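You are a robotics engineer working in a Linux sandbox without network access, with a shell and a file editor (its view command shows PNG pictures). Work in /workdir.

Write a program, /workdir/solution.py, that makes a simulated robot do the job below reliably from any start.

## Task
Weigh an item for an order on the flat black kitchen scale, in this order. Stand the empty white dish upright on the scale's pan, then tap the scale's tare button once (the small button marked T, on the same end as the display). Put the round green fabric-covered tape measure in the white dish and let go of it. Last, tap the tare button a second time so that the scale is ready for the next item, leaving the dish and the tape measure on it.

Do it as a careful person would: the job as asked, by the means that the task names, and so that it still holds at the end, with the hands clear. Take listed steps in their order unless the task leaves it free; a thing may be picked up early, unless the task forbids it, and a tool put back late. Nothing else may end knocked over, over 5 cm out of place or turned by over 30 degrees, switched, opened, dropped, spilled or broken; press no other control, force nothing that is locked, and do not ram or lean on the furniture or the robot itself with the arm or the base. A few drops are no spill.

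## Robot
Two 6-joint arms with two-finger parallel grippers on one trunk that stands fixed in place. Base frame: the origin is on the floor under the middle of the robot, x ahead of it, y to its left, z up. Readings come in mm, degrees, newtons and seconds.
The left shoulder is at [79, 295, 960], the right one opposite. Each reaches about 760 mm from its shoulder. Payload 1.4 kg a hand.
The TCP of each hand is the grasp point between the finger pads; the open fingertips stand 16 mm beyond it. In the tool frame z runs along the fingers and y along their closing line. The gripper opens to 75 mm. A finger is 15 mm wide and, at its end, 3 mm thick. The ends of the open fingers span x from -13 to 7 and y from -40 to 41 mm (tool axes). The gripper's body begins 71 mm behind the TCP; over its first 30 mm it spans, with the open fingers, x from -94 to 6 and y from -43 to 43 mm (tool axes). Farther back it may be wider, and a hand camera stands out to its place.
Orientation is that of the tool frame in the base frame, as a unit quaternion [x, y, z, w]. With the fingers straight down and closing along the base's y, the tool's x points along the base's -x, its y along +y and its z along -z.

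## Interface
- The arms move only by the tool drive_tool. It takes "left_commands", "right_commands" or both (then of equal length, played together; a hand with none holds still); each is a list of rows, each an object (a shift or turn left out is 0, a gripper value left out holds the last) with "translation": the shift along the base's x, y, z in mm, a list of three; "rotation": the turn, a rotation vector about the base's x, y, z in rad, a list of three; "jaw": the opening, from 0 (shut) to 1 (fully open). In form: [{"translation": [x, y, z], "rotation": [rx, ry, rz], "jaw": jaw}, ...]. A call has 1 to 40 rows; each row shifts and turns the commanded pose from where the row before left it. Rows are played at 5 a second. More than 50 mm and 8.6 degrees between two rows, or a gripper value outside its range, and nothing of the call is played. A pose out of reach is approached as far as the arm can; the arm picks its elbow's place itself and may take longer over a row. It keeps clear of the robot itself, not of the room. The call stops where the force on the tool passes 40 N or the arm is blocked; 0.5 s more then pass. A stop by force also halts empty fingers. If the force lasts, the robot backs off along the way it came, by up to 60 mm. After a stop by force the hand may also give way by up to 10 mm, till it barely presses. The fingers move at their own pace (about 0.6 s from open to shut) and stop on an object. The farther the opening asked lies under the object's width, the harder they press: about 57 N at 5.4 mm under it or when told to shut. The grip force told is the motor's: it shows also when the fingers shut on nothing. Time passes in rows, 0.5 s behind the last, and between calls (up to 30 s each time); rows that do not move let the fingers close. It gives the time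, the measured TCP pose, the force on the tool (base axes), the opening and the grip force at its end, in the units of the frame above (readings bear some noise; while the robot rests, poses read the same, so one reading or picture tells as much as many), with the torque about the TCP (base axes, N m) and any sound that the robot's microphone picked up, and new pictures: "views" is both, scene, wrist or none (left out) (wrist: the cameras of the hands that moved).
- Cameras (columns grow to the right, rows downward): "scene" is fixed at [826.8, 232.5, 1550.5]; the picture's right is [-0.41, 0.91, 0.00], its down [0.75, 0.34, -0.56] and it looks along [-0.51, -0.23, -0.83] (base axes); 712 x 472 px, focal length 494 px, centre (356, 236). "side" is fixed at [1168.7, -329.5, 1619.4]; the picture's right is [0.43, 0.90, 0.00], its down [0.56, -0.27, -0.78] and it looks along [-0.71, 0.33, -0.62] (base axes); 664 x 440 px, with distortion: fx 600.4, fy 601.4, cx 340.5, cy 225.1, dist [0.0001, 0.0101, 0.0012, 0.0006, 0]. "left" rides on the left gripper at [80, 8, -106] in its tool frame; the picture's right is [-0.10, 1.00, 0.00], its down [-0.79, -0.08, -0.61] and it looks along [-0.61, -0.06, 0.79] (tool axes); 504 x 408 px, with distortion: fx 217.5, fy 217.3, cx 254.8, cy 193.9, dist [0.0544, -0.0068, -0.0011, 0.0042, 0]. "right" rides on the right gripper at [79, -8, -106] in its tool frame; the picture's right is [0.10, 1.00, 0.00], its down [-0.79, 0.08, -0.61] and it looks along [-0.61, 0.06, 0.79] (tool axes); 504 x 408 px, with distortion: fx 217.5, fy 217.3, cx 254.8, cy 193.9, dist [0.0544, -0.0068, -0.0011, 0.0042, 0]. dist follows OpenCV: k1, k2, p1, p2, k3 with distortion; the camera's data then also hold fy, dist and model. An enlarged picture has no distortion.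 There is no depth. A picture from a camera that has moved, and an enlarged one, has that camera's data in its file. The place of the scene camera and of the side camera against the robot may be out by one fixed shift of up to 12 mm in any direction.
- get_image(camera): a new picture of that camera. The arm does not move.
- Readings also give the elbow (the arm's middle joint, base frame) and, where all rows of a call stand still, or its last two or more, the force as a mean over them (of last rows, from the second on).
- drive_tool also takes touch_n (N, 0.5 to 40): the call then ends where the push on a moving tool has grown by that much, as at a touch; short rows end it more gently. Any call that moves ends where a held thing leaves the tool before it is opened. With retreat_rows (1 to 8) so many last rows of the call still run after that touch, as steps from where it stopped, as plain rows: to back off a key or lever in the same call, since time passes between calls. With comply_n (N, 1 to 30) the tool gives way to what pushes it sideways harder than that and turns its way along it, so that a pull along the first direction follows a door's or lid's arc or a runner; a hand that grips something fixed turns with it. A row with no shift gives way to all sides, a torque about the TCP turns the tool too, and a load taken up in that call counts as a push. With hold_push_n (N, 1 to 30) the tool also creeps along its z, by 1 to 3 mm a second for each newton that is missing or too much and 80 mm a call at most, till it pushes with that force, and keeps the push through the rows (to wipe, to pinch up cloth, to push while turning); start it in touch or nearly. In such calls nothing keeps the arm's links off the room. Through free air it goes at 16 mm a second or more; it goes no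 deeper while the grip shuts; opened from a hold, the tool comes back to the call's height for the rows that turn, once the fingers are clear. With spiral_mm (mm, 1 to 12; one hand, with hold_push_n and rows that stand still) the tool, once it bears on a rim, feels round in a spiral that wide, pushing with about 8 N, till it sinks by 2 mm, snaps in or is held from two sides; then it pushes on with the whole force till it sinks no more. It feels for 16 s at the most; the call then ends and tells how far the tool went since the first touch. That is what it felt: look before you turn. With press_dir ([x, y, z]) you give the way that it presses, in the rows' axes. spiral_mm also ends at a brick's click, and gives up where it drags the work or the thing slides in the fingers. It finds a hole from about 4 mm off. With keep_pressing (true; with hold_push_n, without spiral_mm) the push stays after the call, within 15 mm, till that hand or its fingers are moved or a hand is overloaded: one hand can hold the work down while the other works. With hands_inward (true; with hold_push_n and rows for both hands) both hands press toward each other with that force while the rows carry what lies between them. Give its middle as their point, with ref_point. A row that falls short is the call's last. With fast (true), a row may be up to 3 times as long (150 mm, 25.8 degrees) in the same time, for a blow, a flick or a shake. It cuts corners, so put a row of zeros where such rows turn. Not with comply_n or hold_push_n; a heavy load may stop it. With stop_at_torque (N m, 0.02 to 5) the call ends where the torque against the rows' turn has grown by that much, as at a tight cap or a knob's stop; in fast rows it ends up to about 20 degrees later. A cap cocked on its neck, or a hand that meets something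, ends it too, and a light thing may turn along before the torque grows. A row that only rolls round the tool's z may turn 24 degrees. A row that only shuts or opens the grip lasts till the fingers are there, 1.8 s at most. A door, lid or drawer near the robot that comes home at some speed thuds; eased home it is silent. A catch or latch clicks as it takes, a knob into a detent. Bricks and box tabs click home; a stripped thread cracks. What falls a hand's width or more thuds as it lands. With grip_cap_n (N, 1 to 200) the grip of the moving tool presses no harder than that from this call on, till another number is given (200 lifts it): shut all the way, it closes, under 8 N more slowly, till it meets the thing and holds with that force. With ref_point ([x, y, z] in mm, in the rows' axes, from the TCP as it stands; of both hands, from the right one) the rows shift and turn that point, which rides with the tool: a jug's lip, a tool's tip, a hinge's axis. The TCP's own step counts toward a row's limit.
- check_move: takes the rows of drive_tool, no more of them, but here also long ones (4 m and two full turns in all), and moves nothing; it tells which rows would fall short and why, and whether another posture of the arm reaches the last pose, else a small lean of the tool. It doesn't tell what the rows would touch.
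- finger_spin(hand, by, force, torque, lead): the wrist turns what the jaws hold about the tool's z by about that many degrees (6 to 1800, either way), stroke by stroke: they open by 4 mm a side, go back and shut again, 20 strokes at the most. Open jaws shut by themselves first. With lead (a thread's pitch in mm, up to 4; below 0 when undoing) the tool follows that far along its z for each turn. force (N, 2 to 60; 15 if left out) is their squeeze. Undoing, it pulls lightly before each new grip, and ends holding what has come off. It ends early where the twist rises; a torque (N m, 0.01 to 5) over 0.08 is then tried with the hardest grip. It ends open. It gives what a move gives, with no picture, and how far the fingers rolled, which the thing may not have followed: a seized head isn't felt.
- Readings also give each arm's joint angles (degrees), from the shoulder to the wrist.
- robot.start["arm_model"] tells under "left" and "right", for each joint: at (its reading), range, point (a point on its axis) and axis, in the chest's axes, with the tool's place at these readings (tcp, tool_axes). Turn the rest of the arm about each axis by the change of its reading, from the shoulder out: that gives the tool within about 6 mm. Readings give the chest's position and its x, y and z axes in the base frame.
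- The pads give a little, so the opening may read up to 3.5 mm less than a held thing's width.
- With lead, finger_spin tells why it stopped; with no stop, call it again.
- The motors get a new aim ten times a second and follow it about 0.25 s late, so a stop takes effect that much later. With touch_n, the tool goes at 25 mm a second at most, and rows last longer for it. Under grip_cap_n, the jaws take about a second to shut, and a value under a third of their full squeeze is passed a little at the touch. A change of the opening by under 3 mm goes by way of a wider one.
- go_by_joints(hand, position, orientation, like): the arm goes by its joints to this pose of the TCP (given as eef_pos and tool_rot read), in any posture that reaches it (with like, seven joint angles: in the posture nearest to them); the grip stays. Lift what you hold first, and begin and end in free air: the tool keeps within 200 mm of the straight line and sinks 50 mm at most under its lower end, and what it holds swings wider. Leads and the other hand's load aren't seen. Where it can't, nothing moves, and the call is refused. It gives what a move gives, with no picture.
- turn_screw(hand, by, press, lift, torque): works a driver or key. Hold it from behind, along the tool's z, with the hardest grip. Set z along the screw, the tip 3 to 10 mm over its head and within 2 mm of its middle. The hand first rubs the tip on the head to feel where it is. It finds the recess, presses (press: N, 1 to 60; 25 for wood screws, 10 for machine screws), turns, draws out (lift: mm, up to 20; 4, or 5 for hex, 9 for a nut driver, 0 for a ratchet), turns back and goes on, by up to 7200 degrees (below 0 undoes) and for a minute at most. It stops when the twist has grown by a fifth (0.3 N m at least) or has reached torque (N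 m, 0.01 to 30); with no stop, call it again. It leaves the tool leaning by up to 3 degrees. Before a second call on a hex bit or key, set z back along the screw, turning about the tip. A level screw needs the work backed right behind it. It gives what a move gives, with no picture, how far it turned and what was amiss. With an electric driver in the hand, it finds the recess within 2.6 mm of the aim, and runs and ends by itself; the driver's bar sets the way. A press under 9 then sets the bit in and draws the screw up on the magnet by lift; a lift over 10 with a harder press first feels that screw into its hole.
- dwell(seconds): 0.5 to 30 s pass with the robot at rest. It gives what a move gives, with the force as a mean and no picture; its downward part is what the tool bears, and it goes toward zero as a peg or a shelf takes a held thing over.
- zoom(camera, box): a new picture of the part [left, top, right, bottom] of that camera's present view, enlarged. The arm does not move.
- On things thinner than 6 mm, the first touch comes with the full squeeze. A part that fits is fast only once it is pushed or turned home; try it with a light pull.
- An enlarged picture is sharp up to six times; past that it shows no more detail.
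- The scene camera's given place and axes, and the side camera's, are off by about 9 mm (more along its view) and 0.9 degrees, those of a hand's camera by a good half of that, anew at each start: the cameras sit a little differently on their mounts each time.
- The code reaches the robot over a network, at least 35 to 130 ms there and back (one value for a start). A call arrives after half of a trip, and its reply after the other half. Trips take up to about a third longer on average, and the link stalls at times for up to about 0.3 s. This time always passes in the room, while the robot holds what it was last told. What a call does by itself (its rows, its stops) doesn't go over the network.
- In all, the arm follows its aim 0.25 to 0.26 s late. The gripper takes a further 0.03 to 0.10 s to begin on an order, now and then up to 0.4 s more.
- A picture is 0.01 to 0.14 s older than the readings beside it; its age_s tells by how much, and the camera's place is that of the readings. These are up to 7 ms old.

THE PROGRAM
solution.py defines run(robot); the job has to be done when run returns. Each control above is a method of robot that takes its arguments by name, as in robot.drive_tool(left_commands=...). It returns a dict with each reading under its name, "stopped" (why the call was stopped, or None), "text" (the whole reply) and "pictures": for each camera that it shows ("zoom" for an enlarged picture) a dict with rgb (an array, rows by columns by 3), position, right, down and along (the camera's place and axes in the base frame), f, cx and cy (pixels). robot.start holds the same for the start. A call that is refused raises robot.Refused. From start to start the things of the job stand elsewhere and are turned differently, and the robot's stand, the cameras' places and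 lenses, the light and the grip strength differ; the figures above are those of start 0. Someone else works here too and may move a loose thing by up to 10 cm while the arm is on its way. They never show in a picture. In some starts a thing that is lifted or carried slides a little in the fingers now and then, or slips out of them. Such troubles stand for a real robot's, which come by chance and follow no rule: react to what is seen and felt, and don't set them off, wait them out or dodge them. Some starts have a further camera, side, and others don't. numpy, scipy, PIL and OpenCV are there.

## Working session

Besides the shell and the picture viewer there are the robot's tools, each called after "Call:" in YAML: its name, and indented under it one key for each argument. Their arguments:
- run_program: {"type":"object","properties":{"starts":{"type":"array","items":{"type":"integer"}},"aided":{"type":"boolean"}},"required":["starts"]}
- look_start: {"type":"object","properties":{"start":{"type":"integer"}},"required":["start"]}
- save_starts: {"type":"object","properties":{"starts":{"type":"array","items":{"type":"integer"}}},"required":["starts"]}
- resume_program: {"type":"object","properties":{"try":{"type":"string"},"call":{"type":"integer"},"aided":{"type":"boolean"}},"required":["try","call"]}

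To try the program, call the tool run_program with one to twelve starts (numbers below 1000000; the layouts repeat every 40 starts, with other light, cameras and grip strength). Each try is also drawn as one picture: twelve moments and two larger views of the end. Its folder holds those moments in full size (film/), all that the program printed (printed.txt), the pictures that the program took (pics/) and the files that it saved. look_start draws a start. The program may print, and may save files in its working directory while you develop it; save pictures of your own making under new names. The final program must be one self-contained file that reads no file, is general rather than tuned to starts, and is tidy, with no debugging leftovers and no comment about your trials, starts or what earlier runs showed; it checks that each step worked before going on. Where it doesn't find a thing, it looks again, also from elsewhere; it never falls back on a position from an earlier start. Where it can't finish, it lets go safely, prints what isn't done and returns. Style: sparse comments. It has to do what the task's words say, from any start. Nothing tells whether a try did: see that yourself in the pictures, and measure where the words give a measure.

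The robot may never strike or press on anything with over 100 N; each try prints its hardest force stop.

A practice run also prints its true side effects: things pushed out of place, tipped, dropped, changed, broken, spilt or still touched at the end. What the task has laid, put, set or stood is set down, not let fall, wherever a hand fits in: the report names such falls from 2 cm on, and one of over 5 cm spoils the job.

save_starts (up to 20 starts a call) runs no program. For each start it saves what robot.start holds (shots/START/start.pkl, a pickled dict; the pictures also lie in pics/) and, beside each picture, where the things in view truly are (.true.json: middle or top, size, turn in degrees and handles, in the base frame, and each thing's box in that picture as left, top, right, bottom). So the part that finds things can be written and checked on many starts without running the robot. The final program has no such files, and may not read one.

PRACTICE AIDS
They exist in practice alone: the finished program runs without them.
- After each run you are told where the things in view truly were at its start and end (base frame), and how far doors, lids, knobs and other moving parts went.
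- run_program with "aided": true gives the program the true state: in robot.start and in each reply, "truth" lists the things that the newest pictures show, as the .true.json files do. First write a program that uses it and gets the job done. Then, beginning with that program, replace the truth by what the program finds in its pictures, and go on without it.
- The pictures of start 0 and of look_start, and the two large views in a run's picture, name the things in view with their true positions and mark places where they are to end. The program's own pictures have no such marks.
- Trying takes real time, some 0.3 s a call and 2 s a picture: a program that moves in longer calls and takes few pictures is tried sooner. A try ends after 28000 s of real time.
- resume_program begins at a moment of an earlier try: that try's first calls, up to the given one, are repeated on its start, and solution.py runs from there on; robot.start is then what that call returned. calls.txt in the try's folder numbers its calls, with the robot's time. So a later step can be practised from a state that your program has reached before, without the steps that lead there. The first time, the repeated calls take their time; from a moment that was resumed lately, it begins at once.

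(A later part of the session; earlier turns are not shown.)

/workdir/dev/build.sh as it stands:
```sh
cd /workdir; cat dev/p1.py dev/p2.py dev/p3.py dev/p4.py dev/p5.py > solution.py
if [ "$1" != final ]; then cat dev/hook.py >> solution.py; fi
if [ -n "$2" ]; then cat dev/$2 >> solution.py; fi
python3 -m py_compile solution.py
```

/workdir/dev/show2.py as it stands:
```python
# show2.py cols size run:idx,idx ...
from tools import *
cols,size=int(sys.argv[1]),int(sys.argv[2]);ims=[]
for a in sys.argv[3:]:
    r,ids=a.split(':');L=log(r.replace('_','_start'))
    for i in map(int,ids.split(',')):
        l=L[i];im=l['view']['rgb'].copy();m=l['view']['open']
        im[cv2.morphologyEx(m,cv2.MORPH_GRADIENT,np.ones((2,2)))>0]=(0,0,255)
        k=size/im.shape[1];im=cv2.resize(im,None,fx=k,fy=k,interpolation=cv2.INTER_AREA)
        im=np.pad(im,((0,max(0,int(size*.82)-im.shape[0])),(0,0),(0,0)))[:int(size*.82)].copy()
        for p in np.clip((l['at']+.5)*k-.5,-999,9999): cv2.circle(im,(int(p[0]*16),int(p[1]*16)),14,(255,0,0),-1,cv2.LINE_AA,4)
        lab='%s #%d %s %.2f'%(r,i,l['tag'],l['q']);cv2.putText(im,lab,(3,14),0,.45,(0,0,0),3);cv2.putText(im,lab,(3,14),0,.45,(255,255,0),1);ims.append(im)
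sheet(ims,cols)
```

Call:
run_program:
  starts: [89,90,91,92,93,94,95,96,97,98,99]

```text
start 89: the program ran to its end; ended at 151 s after 142 calls; force stops 0; side effects: none; picture: runs/018_start89/film.png
truly, at the start (base frame, mm): glazed bead dish middle [385.0, 156.0, 772.0], turned 12.0 degrees; kitchen scale pan top [515.0, 20.0, 778.0], turned -45.0 degrees; kitchen scale tare button middle [480.0, -93.0, 779.0], slid to -0.0 (shut 0.0, open 2.0); fabric covered tape measure middle [649.0, 202.0, 790.0], turned -105.0 degrees; resin pendant middle [422.0, 360.0, 763.0], turned -15.0 degrees; resin pendant middle [398.0, 401.0, 763.0], turned -40.0 degrees; resin pendant middle [357.0, 426.0, 763.0], turned -65.0 degrees; round nose pliers handle middle [521.0, 339.0, 764.0], turned to -0.0 degrees (shut 0.0, open 13.0); kitchen scale middle [502.0, 7.0, 769.0], turned -45.0 degrees; round nose pliers middle [546.0, 351.0, 764.0], turned -37.0 degrees; small glue tube middle [594.0, 193.0, 771.0], turned -4.0 degrees; tool drawer middle [331.0, 289.0, 641.0], slid to 0.0 (shut 0.0, open 320.0); glue tube cap middle [592.0, 155.0, 770.0], turned -4.0 degrees; long beading needle middle [627.0, 152.0, 826.0], turned -108.0 degrees; long beading needle middle [628.0, 153.0, 826.0], turned -108.0 degrees; long beading needle middle [629.0, 153.0, 827.0], turned -107.0 degrees
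truly, at the end (base frame, mm): glazed bead dish middle [517.0, 18.0, 790.0], turned 10.0 degrees; kitchen scale pan top [515.0, 20.0, 778.0], turned -45.0 degrees; kitchen scale tare button middle [480.0, -93.0, 779.0], slid to -0.0 (shut 0.0, open 2.0); fabric covered tape measure middle [516.0, 18.0, 796.0], turned -171.0 degrees; resin pendant middle [422.0, 360.0, 763.0], turned -15.0 degrees; resin pendant middle [398.0, 401.0, 763.0], turned -40.0 degrees; resin pendant middle [357.0, 426.0, 763.0], turned -65.0 degrees; round nose pliers handle middle [521.0, 339.0, 764.0], turned to -0.0 degrees (shut 0.0, open 13.0); silver bangle middle [311.0, 502.0, 763.0], turned -45.0 degrees; round nose pliers middle [546.0, 351.0, 764.0], turned -37.0 degrees; spinner switch middle [543.0, 436.0, 802.0], turned to -20.0 degrees (shut -20.0, open 20.0); brass ring middle [244.0, 520.0, 762.0], turned -45.0 degrees; tool drawer middle [331.0, 289.0, 641.0], slid to 0.0 (shut 0.0, open 320.0); small glue tube middle [594.0, 193.0, 771.0], turned -4.0 degrees; clear spinner bowl middle [594.0, 481.0, 822.0], turned -45.0 degrees; small glue tube middle [610.0, 200.0, 769.0], turned -3.0 degrees
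truly, parts that move: kitchen scale tare button slides from 0 (shut) to 2 (open) mm: -0 at the start, -0 to -0 on the way, -0 at the end; round nose pliers handle turns from 0 (shut) to 13 (open) degrees: -0 at the start, -0 to -0 on the way, -0 at the end; tool drawer slides from 0 (shut) to 320 (open) mm: 0 at the start, 0 to 0 on the way, 0 at the end; spinner switch turns from -20 (shut) to 20 (open) degrees: -20 at the start, -20 to -20 on the way, -20 at the end; tape measure rewind button slides from 0 (shut) to 1 (open) mm: -0 at the start, -0 to -0 on the way, -0 at the end; tape measure pull tab slides from 0 (shut) to 1500 (open) mm: 0 at the start, 0 to 0 on the way, 0 at the end

start 90: the program ran to its end; ended at 151 s after 142 calls; force stops 0; side effects: none; picture: runs/018_start90/film.png
truly, at the start (base frame, mm): glazed bead dish middle [242.0, 116.0, 772.0], turned -119.0 degrees; kitchen scale pan top [444.0, -51.0, 778.0], turned -45.0 degrees; kitchen scale tare button middle [409.0, -163.0, 779.0], slid to -0.0 (shut 0.0, open 2.0); fabric covered tape measure middle [579.0, 132.0, 790.0], turned -105.0 degrees; kitchen scale middle [431.0, -63.0, 769.0], turned -45.0 degrees; resin pendant middle [351.0, 289.0, 763.0], turned -15.0 degrees; resin pendant middle [327.0, 331.0, 763.0], turned -40.0 degrees; round nose pliers handle middle [450.0, 268.0, 764.0], turned to -0.0 degrees (shut 0.0, open 13.0); resin pendant middle [286.0, 355.0, 763.0], turned -65.0 degrees; round nose pliers middle [475.0, 280.0, 764.0], turned -37.0 degrees; small glue tube middle [524.0, 122.0, 771.0], turned -4.0 degrees; long beading needle middle [556.0, 82.0, 826.0], turned -108.0 degrees; long beading needle middle [557.0,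 82.0, 826.0], turned -108.0 degrees; long beading needle middle [558.0, 82.0, 827.0], turned -107.0 degrees; long beading needle middle [561.0, 83.0, 827.0], turned -108.0 degrees; glue tube cap middle [521.0, 84.0, 770.0], turned -4.0 degrees
truly, at the end (base frame, mm): glazed bead dish middle [448.0, -47.0, 790.0], turned -141.0 degrees; kitchen scale pan top [444.0, -51.0, 778.0], turned -45.0 degrees; kitchen scale tare button middle [409.0, -163.0, 779.0], slid to -0.0 (shut 0.0, open 2.0); fabric covered tape measure middle [448.0, -46.0, 796.0], turned -143.0 degrees; resin pendant middle [351.0, 289.0, 763.0], turned -15.0 degrees; resin pendant middle [327.0, 331.0, 763.0], turned -40.0 degrees; spinner switch middle [472.0, 365.0, 802.0], turned to -20.0 degrees (shut -20.0, open 20.0); resin pendant middle [286.0, 355.0, 763.0], turned -65.0 degrees; round nose pliers handle middle [450.0, 268.0, 764.0], turned to -0.0 degrees (shut 0.0, open 13.0); round nose pliers middle [475.0, 280.0, 764.0], turned -37.0 degrees; clear spinner bowl middle [523.0, 410.0, 822.0], turned -45.0 degrees; spinner turntable middle [523.0, 410.0, 801.0], turned to 0.0 degrees (shut 0.0, open 360.0); silver bangle middle [240.0, 431.0, 763.0], turned -45.0 degrees; electric bead spinner middle [514.0, 401.0, 778.0], turned -45.0 degrees; curing lamp start button middle [437.0, 516.0, 827.0], slid to -0.0 (shut 0.0, open 2.0); tape measure rewind button middle [445.0, -47.0, 808.0], slid to -0.0 (shut 0.0, open 1.0)
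truly, parts that move: kitchen scale tare button slides from 0 (shut) to 2 (open) mm: -0 at the start, -0 to -0 on the way, -0 at the end; round nose pliers handle turns from 0 (shut) to 13 (open) degrees: -0 at the start, -0 to -0 on the way, -0 at the end; spinner switch turns from -20 (shut) to 20 (open) degrees: -20 at the start, -20 to -20 on the way, -20 at the end; spinner turntable turns from 0 (shut) to 360 (open) degrees: 0 at the start, 0 to 0 on the way, 0 at the end; curing lamp start button slides from 0 (shut) to 2 (open) mm: -0 at the start, -0 to -0 on the way, -0 at the end; tool drawer slides from 0 (shut) to 320 (open) mm: 0 at the start, 0 to 0 on the way, 0 at the end; tape measure rewind button slides from 0 (shut) to 1 (open) mm: -0 at the start, -0 to -0 on the way, -0 at the end; tape measure pull tab slides from 0 (shut) to 1500 (open) mm: 0 at the start, 0 to 0.3 on the way, 0.3 at the end

start 91: the program ran to its end; ended at 138 s after 137 calls; force stops 0; side effects: none; picture: runs/018_start91/film.png
truly, at the start (base frame, mm): glazed bead dish middle [267.0, 141.0, 772.0], turned -99.0 degrees; kitchen scale pan top [479.0, -86.0, 778.0], turned -45.0 degrees; kitchen scale tare button middle [445.0, -199.0, 779.0], slid to -0.0 (shut 0.0, open 2.0); fabric covered tape measure middle [614.0, 96.0, 790.0], turned -105.0 degrees; resin pendant middle [387.0, 254.0, 763.0], turned -15.0 degrees; resin pendant middle [363.0, 295.0, 763.0], turned -40.0 degrees; resin pendant middle [321.0, 320.0, 763.0], turned -65.0 degrees; round nose pliers handle middle [486.0, 233.0, 764.0], turned to -0.0 degrees (shut 0.0, open 13.0); round nose pliers middle [510.0, 245.0, 764.0], turned -37.0 degrees; kitchen scale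 middle [467.0, -99.0, 769.0], turned -45.0 degrees; small glue tube middle [559.0, 87.0, 771.0], turned -4.0 degrees; spinner switch middle [508.0, 330.0, 802.0], turned to -20.0 degrees (shut -20.0, open 20.0); long beading needle middle [592.0, 47.0, 826.0], turned -108.0 degrees; long beading needle middle [593.0, 46.0, 827.0], turned -107.0 degrees; glue tube cap middle [557.0, 49.0, 770.0], turned -4.0 degrees; long beading needle middle [596.0, 48.0, 827.0], turned -108.0 degrees
truly, at the end (base frame, mm): glazed bead dish middle [480.0, -86.0, 790.0], turned -129.0 degrees; kitchen scale pan top [479.0, -86.0, 778.0], turned -45.0 degrees; kitchen scale tare button middle [445.0, -199.0, 779.0], slid to -0.0 (shut 0.0, open 2.0); fabric covered tape measure middle [479.0, -84.0, 796.0], turned -139.0 degrees; resin pendant middle [363.0, 295.0, 763.0], turned -40.0 degrees; resin pendant middle [321.0, 320.0, 763.0], turned -65.0 degrees; resin pendant middle [387.0, 254.0, 763.0], turned -15.0 degrees; spinner switch middle [508.0, 330.0, 802.0], turned to -20.0 degrees (shut -20.0, open 20.0); silver bangle middle [276.0, 396.0, 763.0], turned -45.0 degrees; round nose pliers handle middle [486.0, 233.0, 764.0], turned to -0.0 degrees (shut 0.0, open 13.0); round nose pliers middle [510.0, 245.0, 764.0], turned -37.0 degrees; curing lamp start button middle [473.0, 480.0, 827.0], slid to -0.0 (shut 0.0, open 2.0); clear spinner bowl middle [559.0, 375.0, 822.0], turned -45.0 degrees; brass ring middle [209.0, 414.0, 762.0], turned -45.0 degrees; spinner turntable middle [559.0, 375.0, 801.0], turned to 0.0 degrees (shut 0.0, open 360.0); electric bead spinner middle [549.0, 365.0, 778.0], turned -45.0 degrees
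truly, parts that move: kitchen scale tare button slides from 0 (shut) to 2 (open) mm: -0 at the start, -0 to -0 on the way, -0 at the end; round nose pliers handle turns from 0 (shut) to 13 (open) degrees: -0 at the start, -0 to -0 on the way, -0 at the end; spinner switch turns from -20 (shut) to 20 (open) degrees: -20 at the start, -20 to -20 on the way, -20 at the end; curing lamp start button slides from 0 (shut) to 2 (open) mm: -0 at the start, -0 to -0 on the way, -0 at the end; spinner turntable turns from 0 (shut) to 360 (open) degrees: 0 at the start, 0 to 0 on the way, 0 at the end; tape measure rewind button slides from 0 (shut) to 1 (open) mm: -0 at the start, -0 to -0 on the way, -0 at the end; tape measure pull tab slides from 0 (shut) to 1500 (open) mm: 0 at the start, 0 to 0 on the way, 0 at the end

start 92: the program ran to its end; ended at 133 s after 136 calls; force stops 0; side effects: none; picture: runs/018_start92/film.png
truly, at the start (base frame, mm): glazed bead dish middle [306.0, 203.0, 772.0], turned 87.0 degrees; kitchen scale pan top [479.0, -16.0, 778.0], turned -45.0 degrees; kitchen scale tare button middle [445.0, -128.0, 779.0], slid to -0.0 (shut 0.0, open 2.0); fabric covered tape measure middle [614.0, 167.0, 790.0], turned -105.0 degrees; resin pendant middle [387.0, 324.0, 763.0], turned -15.0 degrees; resin pendant middle [363.0, 366.0, 763.0], turned -40.0 degrees; resin pendant middle [321.0, 390.0, 763.0], turned -65.0 degrees; kitchen scale middle [467.0, -28.0, 769.0], turned -45.0 degrees; round nose pliers handle middle [486.0, 303.0, 764.0], turned to -0.0 degrees (shut 0.0, open 13.0); spinner switch middle [508.0, 400.0, 802.0], turned to -20.0 degrees (shut -20.0, open 20.0); round nose pliers middle [510.0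, 316.0, 764.0], turned -37.0 degrees; silver bangle middle [276.0, 467.0, 763.0], turned -45.0 degrees; brass ring middle [209.0, 484.0, 762.0], turned -45.0 degrees; small glue tube middle [559.0, 157.0, 771.0], turned -4.0 degrees; long beading needle middle [591.0, 117.0, 826.0], turned -108.0 degrees; long beading needle middle [592.0, 117.0, 826.0], turned -108.0 degrees
truly, at the end (base frame, mm): glazed bead dish middle [480.0, -16.0, 790.0], turned 89.0 degrees; kitchen scale pan top [479.0, -16.0, 778.0], turned -45.0 degrees; kitchen scale tare button middle [445.0, -128.0, 779.0], slid to -0.0 (shut 0.0, open 2.0); fabric covered tape measure middle [479.0, -16.0, 796.0], turned -142.0 degrees; resin pendant middle [387.0, 324.0, 763.0], turned -15.0 degrees; resin pendant middle [363.0, 366.0, 763.0], turned -40.0 degrees; resin pendant middle [321.0, 390.0, 763.0], turned -65.0 degrees; round nose pliers handle middle [486.0, 303.0, 764.0], turned to -0.0 degrees (shut 0.0, open 13.0); spinner switch middle [508.0, 400.0, 802.0], turned to -20.0 degrees (shut -20.0, open 20.0); round nose pliers middle [510.0, 316.0, 764.0], turned -37.0 degrees; silver bangle middle [276.0, 467.0, 763.0], turned -45.0 degrees; clear spinner bowl middle [559.0, 445.0, 822.0], turned -45.0 degrees; spinner turntable middle [559.0, 445.0, 801.0], turned to 0.0 degrees (shut 0.0, open 360.0); electric bead spinner middle [549.0, 436.0, 778.0], turned -45.0 degrees; brass ring middle [209.0, 484.0, 762.0], turned -45.0 degrees; curing lamp start button middle [473.0, 551.0, 827.0], slid to -0.0 (shut 0.0, open 2.0)
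truly, parts that move: kitchen scale tare button slides from 0 (shut) to 2 (open) mm: -0 at the start, -0 to -0 on the way, -0 at the end; round nose pliers handle turns from 0 (shut) to 13 (open) degrees: -0 at the start, -0 to -0 on the way, -0 at the end; spinner switch turns from -20 (shut) to 20 (open) degrees: -20 at the start, -20 to -20 on the way, -20 at the end; spinner turntable turns from 0 (shut) to 360 (open) degrees: 0 at the start, 0 to 0 on the way, 0 at the end; curing lamp start button slides from 0 (shut) to 2 (open) mm: -0 at the start, -0 to -0 on the way, -0 at the end; tool drawer slides from 0 (shut) to 320 (open) mm: 0 at the start, 0 to 0 on the way, 0 at the end; tape measure rewind button slides from 0 (shut) to 1 (open) mm: -0 at the start, -0 to -0 on the way, -0 at the end; tape measure pull tab slides from 0 (shut) to 1500 (open) mm: 0 at the start, 0 to 0 on the way, -0 at the end

start 93: the program ran to its end; ended at 140 s after 133 calls; force stops 0; side effects: none; picture: runs/018_start93/film.png
truly, at the start (base frame, mm): glazed bead dish middle [294.0, 120.0, 772.0], turned -131.0 degrees; kitchen scale pan top [515.0, -51.0, 778.0], turned -45.0 degrees; kitchen scale tare button middle [480.0, -163.0, 779.0], slid to -0.0 (shut 0.0, open 2.0); fabric covered tape measure middle [649.0, 132.0, 790.0], turned -105.0 degrees; resin pendant middle [422.0, 289.0, 763.0], turned -15.0 degrees; kitchen scale middle [502.0, -63.0, 769.0], turned -45.0 degrees; resin pendant middle [398.0, 331.0, 763.0], turned -40.0 degrees; resin pendant middle [356.0, 355.0, 763.0], turned -65.0 degrees; round nose pliers handle middle [521.0, 268.0, 764.0], turned to -0.0 degrees (shut 0.0, open 13.0); long beading needle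 middle [628.0, 82.0, 826.0], turned -108.0 degrees; long beading needle middle [629.0, 82.0, 827.0], turned -107.0 degrees; small glue tube middle [594.0, 122.0, 771.0], turned -4.0 degrees; round nose pliers middle [545.0, 280.0, 764.0], turned -37.0 degrees; glue tube cap middle [592.0, 84.0, 770.0], turned -4.0 degrees; long beading needle middle [631.0, 83.0, 827.0], turned -108.0 degrees; tool drawer middle [331.0, 218.0, 641.0], slid to 0.0 (shut 0.0, open 320.0)
truly, at the end (base frame, mm): glazed bead dish middle [516.0, -50.0, 790.0], turned -179.0 degrees; kitchen scale pan top [515.0, -51.0, 778.0], turned -45.0 degrees; kitchen scale tare button middle [480.0, -163.0, 779.0], slid to -0.0 (shut 0.0, open 2.0); fabric covered tape measure middle [517.0, -51.0, 796.0], turned -141.0 degrees; resin pendant middle [356.0, 355.0, 763.0], turned -65.0 degrees; resin pendant middle [398.0, 331.0, 763.0], turned -40.0 degrees; resin pendant middle [422.0, 289.0, 763.0], turned -15.0 degrees; silver bangle middle [311.0, 431.0, 763.0], turned -45.0 degrees; spinner switch middle [543.0, 365.0, 802.0], turned to -20.0 degrees (shut -20.0, open 20.0); round nose pliers handle middle [521.0, 268.0, 764.0], turned to -0.0 degrees (shut 0.0, open 13.0); brass ring middle [244.0, 449.0, 762.0], turned -45.0 degrees; round nose pliers middle [545.0, 280.0, 764.0], turned -37.0 degrees; curing lamp start button middle [508.0, 516.0, 827.0], slid to -0.0 (shut 0.0, open 2.0); clear spinner bowl middle [594.0, 410.0, 822.0], turned -45.0 degrees; measuring jug middle [191.0, 552.0, 832.0], turned 140.0 degrees; spinner turntable middle [594.0, 410.0, 801.0], turned to 0.0 degrees (shut 0.0, open 360.0)
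truly, parts that move: kitchen scale tare button slides from 0 (shut) to 2 (open) mm: -0 at the start, -0 to -0 on the way, -0 at the end; round nose pliers handle turns from 0 (shut) to 13 (open) degrees: -0 at the start, -0 to -0 on the way, -0 at the end; tool drawer slides from 0 (shut) to 320 (open) mm: 0 at the start, 0 to 0 on the way, 0 at the end; spinner switch turns from -20 (shut) to 20 (open) degrees: -20 at the start, -20 to -20 on the way, -20 at the end; curing lamp start button slides from 0 (shut) to 2 (open) mm: -0 at the start, -0 to -0 on the way, -0 at the end; spinner turntable turns from 0 (shut) to 360 (open) degrees: 0 at the start, 0 to 0 on the way, 0 at the end; tape measure rewind button slides from 0 (shut) to 1 (open) mm: -0 at the start, -0 to -0 on the way, -0 at the end; tape measure pull tab slides from 0 (shut) to 1500 (open) mm: 0 at the start, 0 to 0.1 on the way, 0.1 at the end

start 94: the program ran to its end; ended at 133 s after 133 calls; force stops 0; side effects: none; picture: runs/018_start94/film.png
truly, at the start (base frame, mm): glazed bead dish middle [334.0, 90.0, 772.0], turned 7.0 degrees; kitchen scale pan top [479.0, -86.0, 778.0], turned -45.0 degrees; kitchen scale tare button middle [445.0, -199.0, 779.0], slid to -0.0 (shut 0.0, open 2.0); fabric covered tape measure middle [614.0, 96.0, 790.0], turned -105.0 degrees; resin pendant middle [387.0, 254.0, 763.0], turned -15.0 degrees; resin pendant middle [363.0, 295.0, 763.0], turned -40.0 degrees; resin pendant middle [321.0, 320.0, 763.0], turned -65.0 degrees; round nose pliers handle middle [486.0, 233.0, 764.0], turned to -0.0 degrees (shut 0.0, open 13.0); round nose pliers middle [510.0, 245.0, 764.0], turned -37.0 degrees; silver bangle middle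 [276.0, 396.0, 763.0], turned -45.0 degrees; spinner switch middle [508.0, 330.0, 802.0], turned to -20.0 degrees (shut -20.0, open 20.0); kitchen scale middle [467.0, -99.0, 769.0], turned -45.0 degrees; tool drawer middle [296.0, 183.0, 641.0], slid to 0.0 (shut 0.0, open 320.0); small glue tube middle [559.0, 87.0, 771.0], turned -4.0 degrees; brass ring middle [209.0, 414.0, 762.0], turned -45.0 degrees; long beading needle middle [591.0, 46.0, 826.0], turned -108.0 degrees
truly, at the end (base frame, mm): glazed bead dish middle [481.0, -91.0, 790.0], turned 5.0 degrees; kitchen scale pan top [479.0, -86.0, 778.0], turned -45.0 degrees; kitchen scale tare button middle [445.0, -199.0, 779.0], slid to -0.0 (shut 0.0, open 2.0); fabric covered tape measure middle [482.0, -93.0, 796.0], turned -142.0 degrees; resin pendant middle [363.0, 295.0, 763.0], turned -40.0 degrees; resin pendant middle [321.0, 320.0, 763.0], turned -65.0 degrees; resin pendant middle [387.0, 254.0, 763.0], turned -15.0 degrees; spinner switch middle [508.0, 330.0, 802.0], turned to -20.0 degrees (shut -20.0, open 20.0); silver bangle middle [276.0, 396.0, 763.0], turned -45.0 degrees; round nose pliers handle middle [486.0, 233.0, 764.0], turned to -0.0 degrees (shut 0.0, open 13.0); round nose pliers middle [510.0, 245.0, 764.0], turned -37.0 degrees; curing lamp start button middle [473.0, 480.0, 827.0], slid to -0.0 (shut 0.0, open 2.0); clear spinner bowl middle [559.0, 375.0, 822.0], turned -45.0 degrees; spinner turntable middle [559.0, 375.0, 801.0], turned to 0.0 degrees (shut 0.0, open 360.0); electric bead spinner middle [549.0, 365.0, 778.0], turned -45.0 degrees; brass ring middle [209.0, 414.0, 762.0], turned -45.0 degrees
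truly, parts that move: kitchen scale tare button slides from 0 (shut) to 2 (open) mm: -0 at the start, -0 to -0 on the way, -0 at the end; round nose pliers handle turns from 0 (shut) to 13 (open) degrees: -0 at the start, -0 to -0 on the way, -0 at the end; spinner switch turns from -20 (shut) to 20 (open) degrees: -20 at the start, -20 to -20 on the way, -20 at the end; tool drawer slides from 0 (shut) to 320 (open) mm: 0 at the start, 0 to 0 on the way, 0 at the end; curing lamp start button slides from 0 (shut) to 2 (open) mm: -0 at the start, -0 to -0 on the way, -0 at the end; spinner turntable turns from 0 (shut) to 360 (open) degrees: 0 at the start, 0 to 0 on the way, 0 at the end; tape measure rewind button slides from 0 (shut) to 1 (open) mm: -0 at the start, -0 to -0 on the way, -0 at the end; tape measure pull tab slides from 0 (shut) to 1500 (open) mm: 0 at the start, 0 to 0.3 on the way, 0.3 at the end

start 95: the program ran to its end; ended at 177 s after 157 calls; force stops 0; side effects: none; picture: runs/018_start95/film.png
truly, at the start (base frame, mm): glazed bead dish middle [414.0, 173.0, 772.0], turned 1.0 degrees; kitchen scale pan top [550.0, -15.0, 778.0], turned -45.0 degrees; kitchen scale tare button middle [516.0, -128.0, 779.0], slid to -0.0 (shut 0.0, open 2.0); fabric covered tape measure middle [685.0, 167.0, 790.0], turned -105.0 degrees; kitchen scale middle [537.0, -28.0, 769.0], turned -45.0 degrees; resin pendant middle [458.0, 324.0, 763.0], turned -15.0 degrees; resin pendant middle [433.0, 366.0, 763.0], turned -40.0 degrees; resin pendant middle [392.0, 390.0, 763.0], turned -65.0 degrees; round nose pliers handle middle [557.0, 304.0, 764.0], turned to -0.0 degrees (shut 0.0, open 13.0); tool drawer middle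 [367.0, 254.0, 641.0], slid to 0.0 (shut 0.0, open 320.0); long beading needle middle [663.0, 118.0, 826.0], turned -108.0 degrees; long beading needle middle [664.0, 117.0, 827.0], turned -107.0 degrees; glue tube cap middle [627.0, 120.0, 770.0], turned -4.0 degrees; small glue tube middle [630.0, 158.0, 771.0], turned -4.0 degrees; long beading needle middle [667.0, 119.0, 827.0], turned -108.0 degrees; silver bangle middle [346.0, 467.0, 763.0], turned -45.0 degrees
truly, at the end (base frame, mm): glazed bead dish middle [552.0, -14.0, 790.0], turned -12.0 degrees; kitchen scale pan top [550.0, -15.0, 778.0], turned -45.0 degrees; kitchen scale tare button middle [516.0, -128.0, 779.0], slid to -0.0 (shut 0.0, open 2.0); fabric covered tape measure middle [552.0, -14.0, 796.0], turned -138.0 degrees; resin pendant middle [392.0, 390.0, 763.0], turned -65.0 degrees; resin pendant middle [433.0, 366.0, 763.0], turned -40.0 degrees; resin pendant middle [458.0, 324.0, 763.0], turned -15.0 degrees; silver bangle middle [346.0, 467.0, 763.0], turned -45.0 degrees; brass ring middle [279.0, 484.0, 762.0], turned -45.0 degrees; round nose pliers handle middle [557.0, 304.0, 764.0], turned to -0.0 degrees (shut 0.0, open 13.0); spinner switch middle [578.0, 401.0, 802.0], turned to -20.0 degrees (shut -20.0, open 20.0); round nose pliers middle [581.0, 316.0, 764.0], turned -37.0 degrees; measuring jug middle [226.0, 587.0, 832.0], turned 140.0 degrees; tool drawer middle [367.0, 254.0, 641.0], slid to 0.0 (shut 0.0, open 320.0); curing lamp start button middle [544.0, 551.0, 827.0], slid to -0.0 (shut 0.0, open 2.0); clear spinner bowl middle [629.0, 446.0, 822.0], turned -45.0 degrees
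truly, parts that move: kitchen scale tare button slides from 0 (shut) to 2 (open) mm: -0 at the start, -0 to -0 on the way, -0 at the end; round nose pliers handle turns from 0 (shut) to 13 (open) degrees: -0 at the start, -0 to -0 on the way, -0 at the end; tool drawer slides from 0 (shut) to 320 (open) mm: 0 at the start, 0 to 0 on the way, 0 at the end; spinner switch turns from -20 (shut) to 20 (open) degrees: -20 at the start, -20 to -20 on the way, -20 at the end; curing lamp start button slides from 0 (shut) to 2 (open) mm: -0 at the start, -0 to -0 on the way, -0 at the end; tape measure rewind button slides from 0 (shut) to 1 (open) mm: -0 at the start, -0 to -0 on the way, -0 at the end; tape measure pull tab slides from 0 (shut) to 1500 (open) mm: 0 at the start, 0 to 0 on the way, 0 at the end

start 96: the program ran to its end; ended at 153 s after 139 calls; force stops 0; side effects: none; picture: runs/018_start96/film.png
truly, at the start (base frame, mm): glazed bead dish middle [393.0, 185.0, 772.0], turned 41.0 degrees; kitchen scale pan top [479.0, -15.0, 778.0], turned -45.0 degrees; kitchen scale tare button middle [445.0, -128.0, 779.0], slid to -0.0 (shut 0.0, open 2.0); fabric covered tape measure middle [614.0, 167.0, 790.0], turned -105.0 degrees; resin pendant middle [387.0, 324.0, 763.0], turned -15.0 degrees; resin pendant middle [363.0, 366.0, 763.0], turned -40.0 degrees; resin pendant middle [321.0, 390.0, 763.0], turned -65.0 degrees; round nose pliers handle middle [486.0, 304.0, 764.0], turned to -0.0 degrees (shut 0.0, open 13.0); kitchen scale middle [467.0, -28.0, 769.0], turned -45.0 degrees; round nose pliers middle [510.0, 316.0, 764.0], turned -37.0 degrees; spinner switch middle [507.0, 400.0, 802.0], turned to -20.0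 degrees (shut -20.0, open 20.0); small glue tube middle [559.0, 157.0, 771.0], turned -4.0 degrees; long beading needle middle [591.0, 117.0, 826.0], turned -108.0 degrees; long beading needle middle [592.0, 118.0, 826.0], turned -108.0 degrees; long beading needle middle [593.0, 117.0, 827.0], turned -107.0 degrees; long beading needle middle [596.0, 118.0, 827.0], turned -108.0 degrees
truly, at the end (base frame, mm): glazed bead dish middle [482.0, -18.0, 790.0], turned 35.0 degrees; kitchen scale pan top [479.0, -15.0, 778.0], turned -45.0 degrees; kitchen scale tare button middle [445.0, -128.0, 779.0], slid to -0.0 (shut 0.0, open 2.0); fabric covered tape measure middle [483.0, -18.0, 796.0], turned -153.0 degrees; resin pendant middle [387.0, 324.0, 763.0], turned -15.0 degrees; resin pendant middle [363.0, 366.0, 763.0], turned -40.0 degrees; resin pendant middle [321.0, 390.0, 763.0], turned -65.0 degrees; round nose pliers handle middle [486.0, 304.0, 764.0], turned to -0.0 degrees (shut 0.0, open 13.0); spinner switch middle [507.0, 400.0, 802.0], turned to -20.0 degrees (shut -20.0, open 20.0); round nose pliers middle [510.0, 316.0, 764.0], turned -37.0 degrees; silver bangle middle [276.0, 467.0, 763.0], turned -45.0 degrees; brass ring middle [208.0, 484.0, 762.0], turned -45.0 degrees; clear spinner bowl middle [558.0, 446.0, 822.0], turned -45.0 degrees; spinner turntable middle [558.0, 446.0, 801.0], turned to 0.0 degrees (shut 0.0, open 360.0); electric bead spinner middle [549.0, 436.0, 778.0], turned -45.0 degrees; curing lamp start button middle [473.0, 551.0, 827.0], slid to -0.0 (shut 0.0, open 2.0)
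truly, parts that move: kitchen scale tare button slides from 0 (shut) to 2 (open) mm: -0 at the start, -0 to -0 on the way, -0 at the end; round nose pliers handle turns from 0 (shut) to 13 (open) degrees: -0 at the start, -0 to -0 on the way, -0 at the end; spinner switch turns from -20 (shut) to 20 (open) degrees: -20 at the start, -20 to -20 on the way, -20 at the end; spinner turntable turns from 0 (shut) to 360 (open) degrees: 0 at the start, 0 to 0 on the way, 0 at the end; curing lamp start button slides from 0 (shut) to 2 (open) mm: -0 at the start, -0 to -0 on the way, -0 at the end; tool drawer slides from 0 (shut) to 320 (open) mm: 0 at the start, 0 to 0 on the way, 0 at the end; tape measure rewind button slides from 0 (shut) to 1 (open) mm: -0 at the start, -0 to -0 on the way, -0 at the end; tape measure pull tab slides from 0 (shut) to 1500 (open) mm: 0 at the start, 0 to 0.1 on the way, 0 at the end

start 97: the program ran to its end; ended at 137 s after 139 calls; force stops 0; side effects: none; picture: runs/018_start97/film.png
truly, at the start (base frame, mm): glazed bead dish middle [267.0, 63.0, 772.0], turned 55.0 degrees; kitchen scale pan top [515.0, -51.0, 778.0], turned -45.0 degrees; kitchen scale tare button middle [480.0, -163.0, 779.0], slid to -0.0 (shut 0.0, open 2.0); fabric covered tape measure middle [649.0, 132.0, 790.0], turned -105.0 degrees; resin pendant middle [422.0, 289.0, 763.0], turned -15.0 degrees; kitchen scale middle [502.0, -63.0, 769.0], turned -45.0 degrees; resin pendant middle [398.0, 331.0, 763.0], turned -40.0 degrees; resin pendant middle [356.0, 355.0, 763.0], turned -65.0 degrees; round nose pliers handle middle [521.0, 268.0, 764.0], turned to -0.0 degrees (shut 0.0, open 13.0); tool drawer middle [331.0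, 218.0, 641.0], slid to 0.0 (shut 0.0, open 320.0); round nose pliers middle [545.0, 280.0, 764.0], turned -37.0 degrees; silver bangle middle [311.0, 431.0, 763.0], turned -45.0 degrees; small glue tube middle [594.0, 122.0, 771.0], turned -4.0 degrees; glue tube cap middle [592.0, 84.0, 770.0], turned -4.0 degrees; spinner switch middle [543.0, 365.0, 802.0], turned to -20.0 degrees (shut -20.0, open 20.0); small glue tube middle [610.0, 130.0, 769.0], turned -3.0 degrees
truly, at the end (base frame, mm): glazed bead dish middle [517.0, -49.0, 790.0], turned 25.0 degrees; kitchen scale pan top [515.0, -51.0, 778.0], turned -45.0 degrees; kitchen scale tare button middle [480.0, -163.0, 779.0], slid to -0.0 (shut 0.0, open 2.0); fabric covered tape measure middle [516.0, -49.0, 796.0], turned -141.0 degrees; resin pendant middle [356.0, 355.0, 763.0], turned -65.0 degrees; resin pendant middle [398.0, 331.0, 763.0], turned -40.0 degrees; resin pendant middle [422.0, 289.0, 763.0], turned -15.0 degrees; silver bangle middle [311.0, 431.0, 763.0], turned -45.0 degrees; brass ring middle [244.0, 449.0, 762.0], turned -45.0 degrees; spinner switch middle [543.0, 365.0, 802.0], turned to -20.0 degrees (shut -20.0, open 20.0); round nose pliers handle middle [521.0, 268.0, 764.0], turned to -0.0 degrees (shut 0.0, open 13.0); round nose pliers middle [545.0, 280.0, 764.0], turned -37.0 degrees; curing lamp start button middle [508.0, 516.0, 827.0], slid to -0.0 (shut 0.0, open 2.0); measuring jug middle [191.0, 552.0, 832.0], turned 140.0 degrees; clear spinner bowl middle [594.0, 410.0, 822.0], turned -45.0 degrees; spinner turntable middle [594.0, 410.0, 801.0], turned to 0.0 degrees (shut 0.0, open 360.0)
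truly, parts that move: kitchen scale tare button slides from 0 (shut) to 2 (open) mm: -0 at the start, -0 to -0 on the way, -0 at the end; round nose pliers handle turns from 0 (shut) to 13 (open) degrees: -0 at the start, -0 to -0 on the way, -0 at the end; tool drawer slides from 0 (shut) to 320 (open) mm: 0 at the start, 0 to 0 on the way, 0 at the end; spinner switch turns from -20 (shut) to 20 (open) degrees: -20 at the start, -20 to -20 on the way, -20 at the end; curing lamp start button slides from 0 (shut) to 2 (open) mm: -0 at the start, -0 to -0 on the way, -0 at the end; spinner turntable turns from 0 (shut) to 360 (open) degrees: 0 at the start, 0 to 0 on the way, 0 at the end; tape measure rewind button slides from 0 (shut) to 1 (open) mm: -0 at the start, -0 to -0 on the way, -0 at the end; tape measure pull tab slides from 0 (shut) to 1500 (open) mm: 0 at the start, 0 to 0.1 on the way, 0 at the end

start 98: the program ran to its end; ended at 152 s after 144 calls; force stops 0; side effects: none; picture: runs/018_start98/film.png
truly, at the start (base frame, mm): glazed bead dish middle [409.0, 222.0, 772.0], turned -45.0 degrees; kitchen scale pan top [550.0, -15.0, 778.0], turned -45.0 degrees; kitchen scale tare button middle [516.0, -128.0, 779.0], slid to -0.0 (shut 0.0, open 2.0); fabric covered tape measure middle [685.0, 167.0, 790.0], turned -105.0 degrees; resin pendant middle [392.0, 390.0, 763.0], turned -65.0 degrees; resin pendant middle [458.0, 324.0, 763.0], turned -15.0 degrees; resin pendant middle [433.0, 366.0, 763.0], turned -40.0 degrees; kitchen scale middle [537.0, -28.0, 769.0], turned -45.0 degrees; silver bangle middle [346.0, 467.0, 763.0], turned -45.0 degrees; brass ring middle [279.0, 484.0, 762.0], turned -45.0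 degrees; round nose pliers handle middle [557.0, 304.0, 764.0], turned to -0.0 degrees (shut 0.0, open 13.0); round nose pliers middle [581.0, 316.0, 764.0], turned -37.0 degrees; tool drawer middle [367.0, 254.0, 641.0], slid to 0.0 (shut 0.0, open 320.0); spinner switch middle [578.0, 401.0, 802.0], turned to -20.0 degrees (shut -20.0, open 20.0); measuring jug middle [226.0, 587.0, 832.0], turned 140.0 degrees; small glue tube middle [630.0, 158.0, 771.0], turned -4.0 degrees
truly, at the end (base frame, mm): glazed bead dish middle [547.0, -16.0, 790.0], turned -45.0 degrees; kitchen scale pan top [550.0, -15.0, 778.0], turned -45.0 degrees; kitchen scale tare button middle [516.0, -128.0, 779.0], slid to -0.0 (shut 0.0, open 2.0); fabric covered tape measure middle [546.0, -15.0, 796.0], turned -138.0 degrees; resin pendant middle [392.0, 390.0, 763.0], turned -65.0 degrees; resin pendant middle [433.0, 366.0, 763.0], turned -40.0 degrees; resin pendant middle [458.0, 324.0, 763.0], turned -15.0 degrees; silver bangle middle [346.0, 467.0, 763.0], turned -45.0 degrees; brass ring middle [279.0, 484.0, 762.0], turned -45.0 degrees; round nose pliers handle middle [557.0, 304.0, 764.0], turned to -0.0 degrees (shut 0.0, open 13.0); spinner switch middle [578.0, 401.0, 802.0], turned to -20.0 degrees (shut -20.0, open 20.0); round nose pliers middle [581.0, 316.0, 764.0], turned -37.0 degrees; measuring jug middle [226.0, 587.0, 832.0], turned 140.0 degrees; tool drawer middle [367.0, 254.0, 641.0], slid to 0.0 (shut 0.0, open 320.0); curing lamp start button middle [544.0, 551.0, 827.0], slid to -0.0 (shut 0.0, open 2.0); clear spinner bowl middle [629.0, 446.0, 822.0], turned -45.0 degrees
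truly, parts that move: kitchen scale tare button slides from 0 (shut) to 2 (open) mm: -0 at the start, -0 to -0 on the way, -0 at the end; round nose pliers handle turns from 0 (shut) to 13 (open) degrees: -0 at the start, -0 to -0 on the way, -0 at the end; tool drawer slides from 0 (shut) to 320 (open) mm: 0 at the start, 0 to 0 on the way, 0 at the end; spinner switch turns from -20 (shut) to 20 (open) degrees: -20 at the start, -20 to -20 on the way, -20 at the end; curing lamp start button slides from 0 (shut) to 2 (open) mm: -0 at the start, -0 to -0 on the way, -0 at the end; tape measure rewind button slides from 0 (shut) to 1 (open) mm: -0 at the start, -0 to -0 on the way, -0 at the end; tape measure pull tab slides from 0 (shut) to 1500 (open) mm: 0 at the start, 0 to 0.1 on the way, 0.1 at the end

start 99: the program ran to its end; ended at 135 s after 130 calls; force stops 0; side effects: none; picture: runs/018_start99/film.png
truly, at the start (base frame, mm): glazed bead dish middle [387.0, 191.0, 772.0], turned -138.0 degrees; kitchen scale pan top [550.0, -16.0, 778.0], turned -45.0 degrees; kitchen scale tare button middle [515.0, -128.0, 779.0], slid to -0.0 (shut 0.0, open 2.0); fabric covered tape measure middle [685.0, 167.0, 790.0], turned -105.0 degrees; resin pendant middle [458.0, 324.0, 763.0], turned -15.0 degrees; resin pendant middle [433.0, 366.0, 763.0], turned -40.0 degrees; resin pendant middle [392.0, 390.0, 763.0], turned -65.0 degrees; kitchen scale middle [537.0, -28.0, 769.0], turned -45.0 degrees; round nose pliers handle middle [557.0, 303.0, 764.0], turned to -0.0 degrees (shut 0.0, open 13.0); silver bangle middle [346.0, 467.0, 763.0], turned -45.0 degrees; tool drawer middle [367.0, 254.0, 641.0], slid to 0.0 (shut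 0.0, open 320.0); brass ring middle [279.0, 484.0, 762.0], turned -45.0 degrees; round nose pliers middle [581.0, 316.0, 764.0], turned -37.0 degrees; spinner switch middle [578.0, 400.0, 802.0], turned to -20.0 degrees (shut -20.0, open 20.0); small glue tube middle [630.0, 157.0, 771.0], turned -4.0 degrees; glue tube cap middle [627.0, 120.0, 770.0], turned -4.0 degrees
truly, at the end (base frame, mm): glazed bead dish middle [553.0, -18.0, 790.0], turned -136.0 degrees; kitchen scale pan top [550.0, -16.0, 778.0], turned -45.0 degrees; kitchen scale tare button middle [515.0, -128.0, 779.0], slid to -0.0 (shut 0.0, open 2.0); fabric covered tape measure middle [552.0, -18.0, 796.0], turned -140.0 degrees; resin pendant middle [392.0, 390.0, 763.0], turned -65.0 degrees; resin pendant middle [433.0, 366.0, 763.0], turned -40.0 degrees; resin pendant middle [458.0, 324.0, 763.0], turned -15.0 degrees; silver bangle middle [346.0, 467.0, 763.0], turned -45.0 degrees; brass ring middle [279.0, 484.0, 762.0], turned -45.0 degrees; round nose pliers handle middle [557.0, 303.0, 764.0], turned to -0.0 degrees (shut 0.0, open 13.0); spinner switch middle [578.0, 400.0, 802.0], turned to -20.0 degrees (shut -20.0, open 20.0); round nose pliers middle [581.0, 316.0, 764.0], turned -37.0 degrees; measuring jug middle [226.0, 587.0, 832.0], turned 140.0 degrees; tool drawer middle [367.0, 254.0, 641.0], slid to 0.0 (shut 0.0, open 320.0); curing lamp start button middle [544.0, 551.0, 827.0], slid to -0.0 (shut 0.0, open 2.0); clear spinner bowl middle [629.0, 445.0, 822.0], turned -45.0 degrees
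truly, parts that move: kitchen scale tare button slides from 0 (shut) to 2 (open) mm: -0 at the start, -0 to -0 on the way, -0 at the end; round nose pliers handle turns from 0 (shut) to 13 (open) degrees: -0 at the start, -0 to -0 on the way, -0 at the end; tool drawer slides from 0 (shut) to 320 (open) mm: 0 at the start, 0 to 0 on the way, 0 at the end; spinner switch turns from -20 (shut) to 20 (open) degrees: -20 at the start, -20 to -20 on the way, -20 at the end; curing lamp start button slides from 0 (shut) to 2 (open) mm: -0 at the start, -0 to -0 on the way, -0 at the end; tape measure rewind button slides from 0 (shut) to 1 (open) mm: -0 at the start, -0 to -0 on the way, -0 at the end; tape measure pull tab slides from 0 (shut) to 1500 (open) mm: 0 at the start, 0 to 0.1 on the way, 0.1 at the end
```

```bash
cd /workdir/dev; python3 brief.py '018*' q
```

```text
018_start89 |take_dish |put_dish |tare D41 click D30 |take_tape (l c7.2 -51/54) (l c7.3 -54/54) |put_tape |tare D42 click D29 **#54 Done.
018_start90 |take_dish |put_dish |tare D41 click D30 |take_tape (l c5.6 -55/54) (l c5.5 -55/54) |put_tape |tare D42 click D30 **#55 Done.
018_start91 |take_dish |put_dish |tare D39 click D29 |take_tape (l c5.3 -53/54) (l c5.6 -53/54) |put_tape |tare D42 click D30 **#52 Done.
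018_start92 |take_dish |put_dish |tare D40 click D29 |take_tape (l c4.3 -55/54) (l c4.3 -55/54) |put_tape |tare D42 click D29 **#54 Done.
018_start93 |take_dish |put_dish |tare D41 click D30 |take_tape (l c6.1 -55/54) (l c6.2 -55/54) |put_tape |tare D42 click D29 **#55 Done.
018_start94 |take_dish #7 right scale .35 x1; |put_dish |tare D40 click D30 |take_tape (l c5.4 -53/54) (l c4.9 -53/54) |put_tape #42 left dish .59 x2; |tare D41 click D29 **#53 Done.
018_start95 |take_dish #9 left dish .13 x3; #10 left dish .17 x3; **#10 dish is not where it was |take_dish |put_dish |tare D41 click D30 |take_tape (l c6.2 -54/54) (l c6.7 -54/54) |put_tape |tare D42 click D30 **#64 Done.
018_start96 |take_dish |put_dish |tare D40 click D29 |take_tape (l c4.9 -56/54) (l c4.8 -56/54) #38 left tape .33 x1; #40 left tape .39 x8; |put_tape |tare D41 click D29 **#57 Done.
018_start97 |take_dish |put_dish |tare D41 click D30 |take_tape #31 left tape .55 x3; (l c7.3 -53/54) (l c7.6 -56/54) |put_tape |tare D42 click D30 **#53 Done.
018_start98 |take_dish |put_dish |tare D41 click D30 |take_tape (l c7.0 -55/54) (l c7.0 -55/54) |put_tape |tare D42 click D30 **#55 Done.
018_start99 |take_dish |put_dish |tare D41 click D29 |take_tape (l c6.3 -54/54) (l c6.4 -54/54) |put_tape |tare D41 click D29 **#53 Done.
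```

```bash
cd /workdir/dev; grep -E "^#(3[6-9]|4[0-4])" ../runs/018_start96/printed.txt; python3 show2.py 4 300 018_96:38,39,40,41
```

```text
#36 left tape q=0.81 d=[-1 1 -2 -0 0 -0] chi=1
#37 left tape q=0.81 d=[1 1 -1 -0 -0 0] chi=2
#38 left tape q=0.33 d=[1 -1 -2 0 0 -0] chi=1
#39 left tape q=0.76 d=[1 1 2 -6 1 -8] chi=2
#40 left tape q=0.39 d=[-0 -2 -2 -0 0 0] chi=8
#41 left tape q=0.68 d=[-1 -2 -3 5 -0 8] chi=2
#42 left tape q=0.85 d=[2 1 1 -2 -0 1] chi=0
#43 left tape q=0.95 d=[0 0 0 -0 -0 0] chi=0
#44 left dish q=0.79 d=[0 -2 -3 0 -1 1] chi=2
```

View /workdir/tmp/a.png

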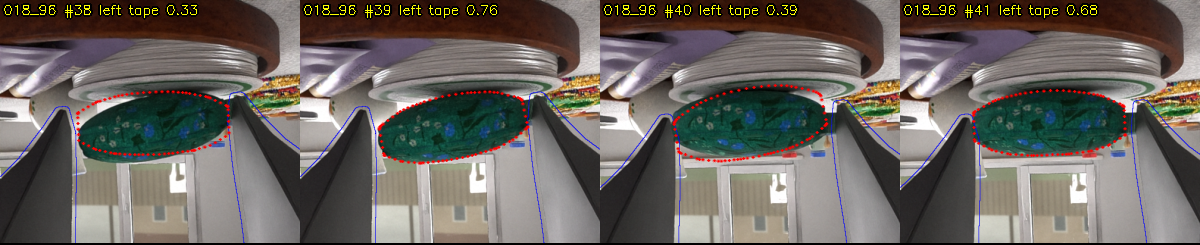

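```bash
cd /workdir/dev; sh build.sh final; cp ../solution.py final_v1.py; tail -5 ../solution.py; grep -c pickle ../solution.py
```

```text
        print("Done.")


def run(robot):
    Job(robot).run()
0
```

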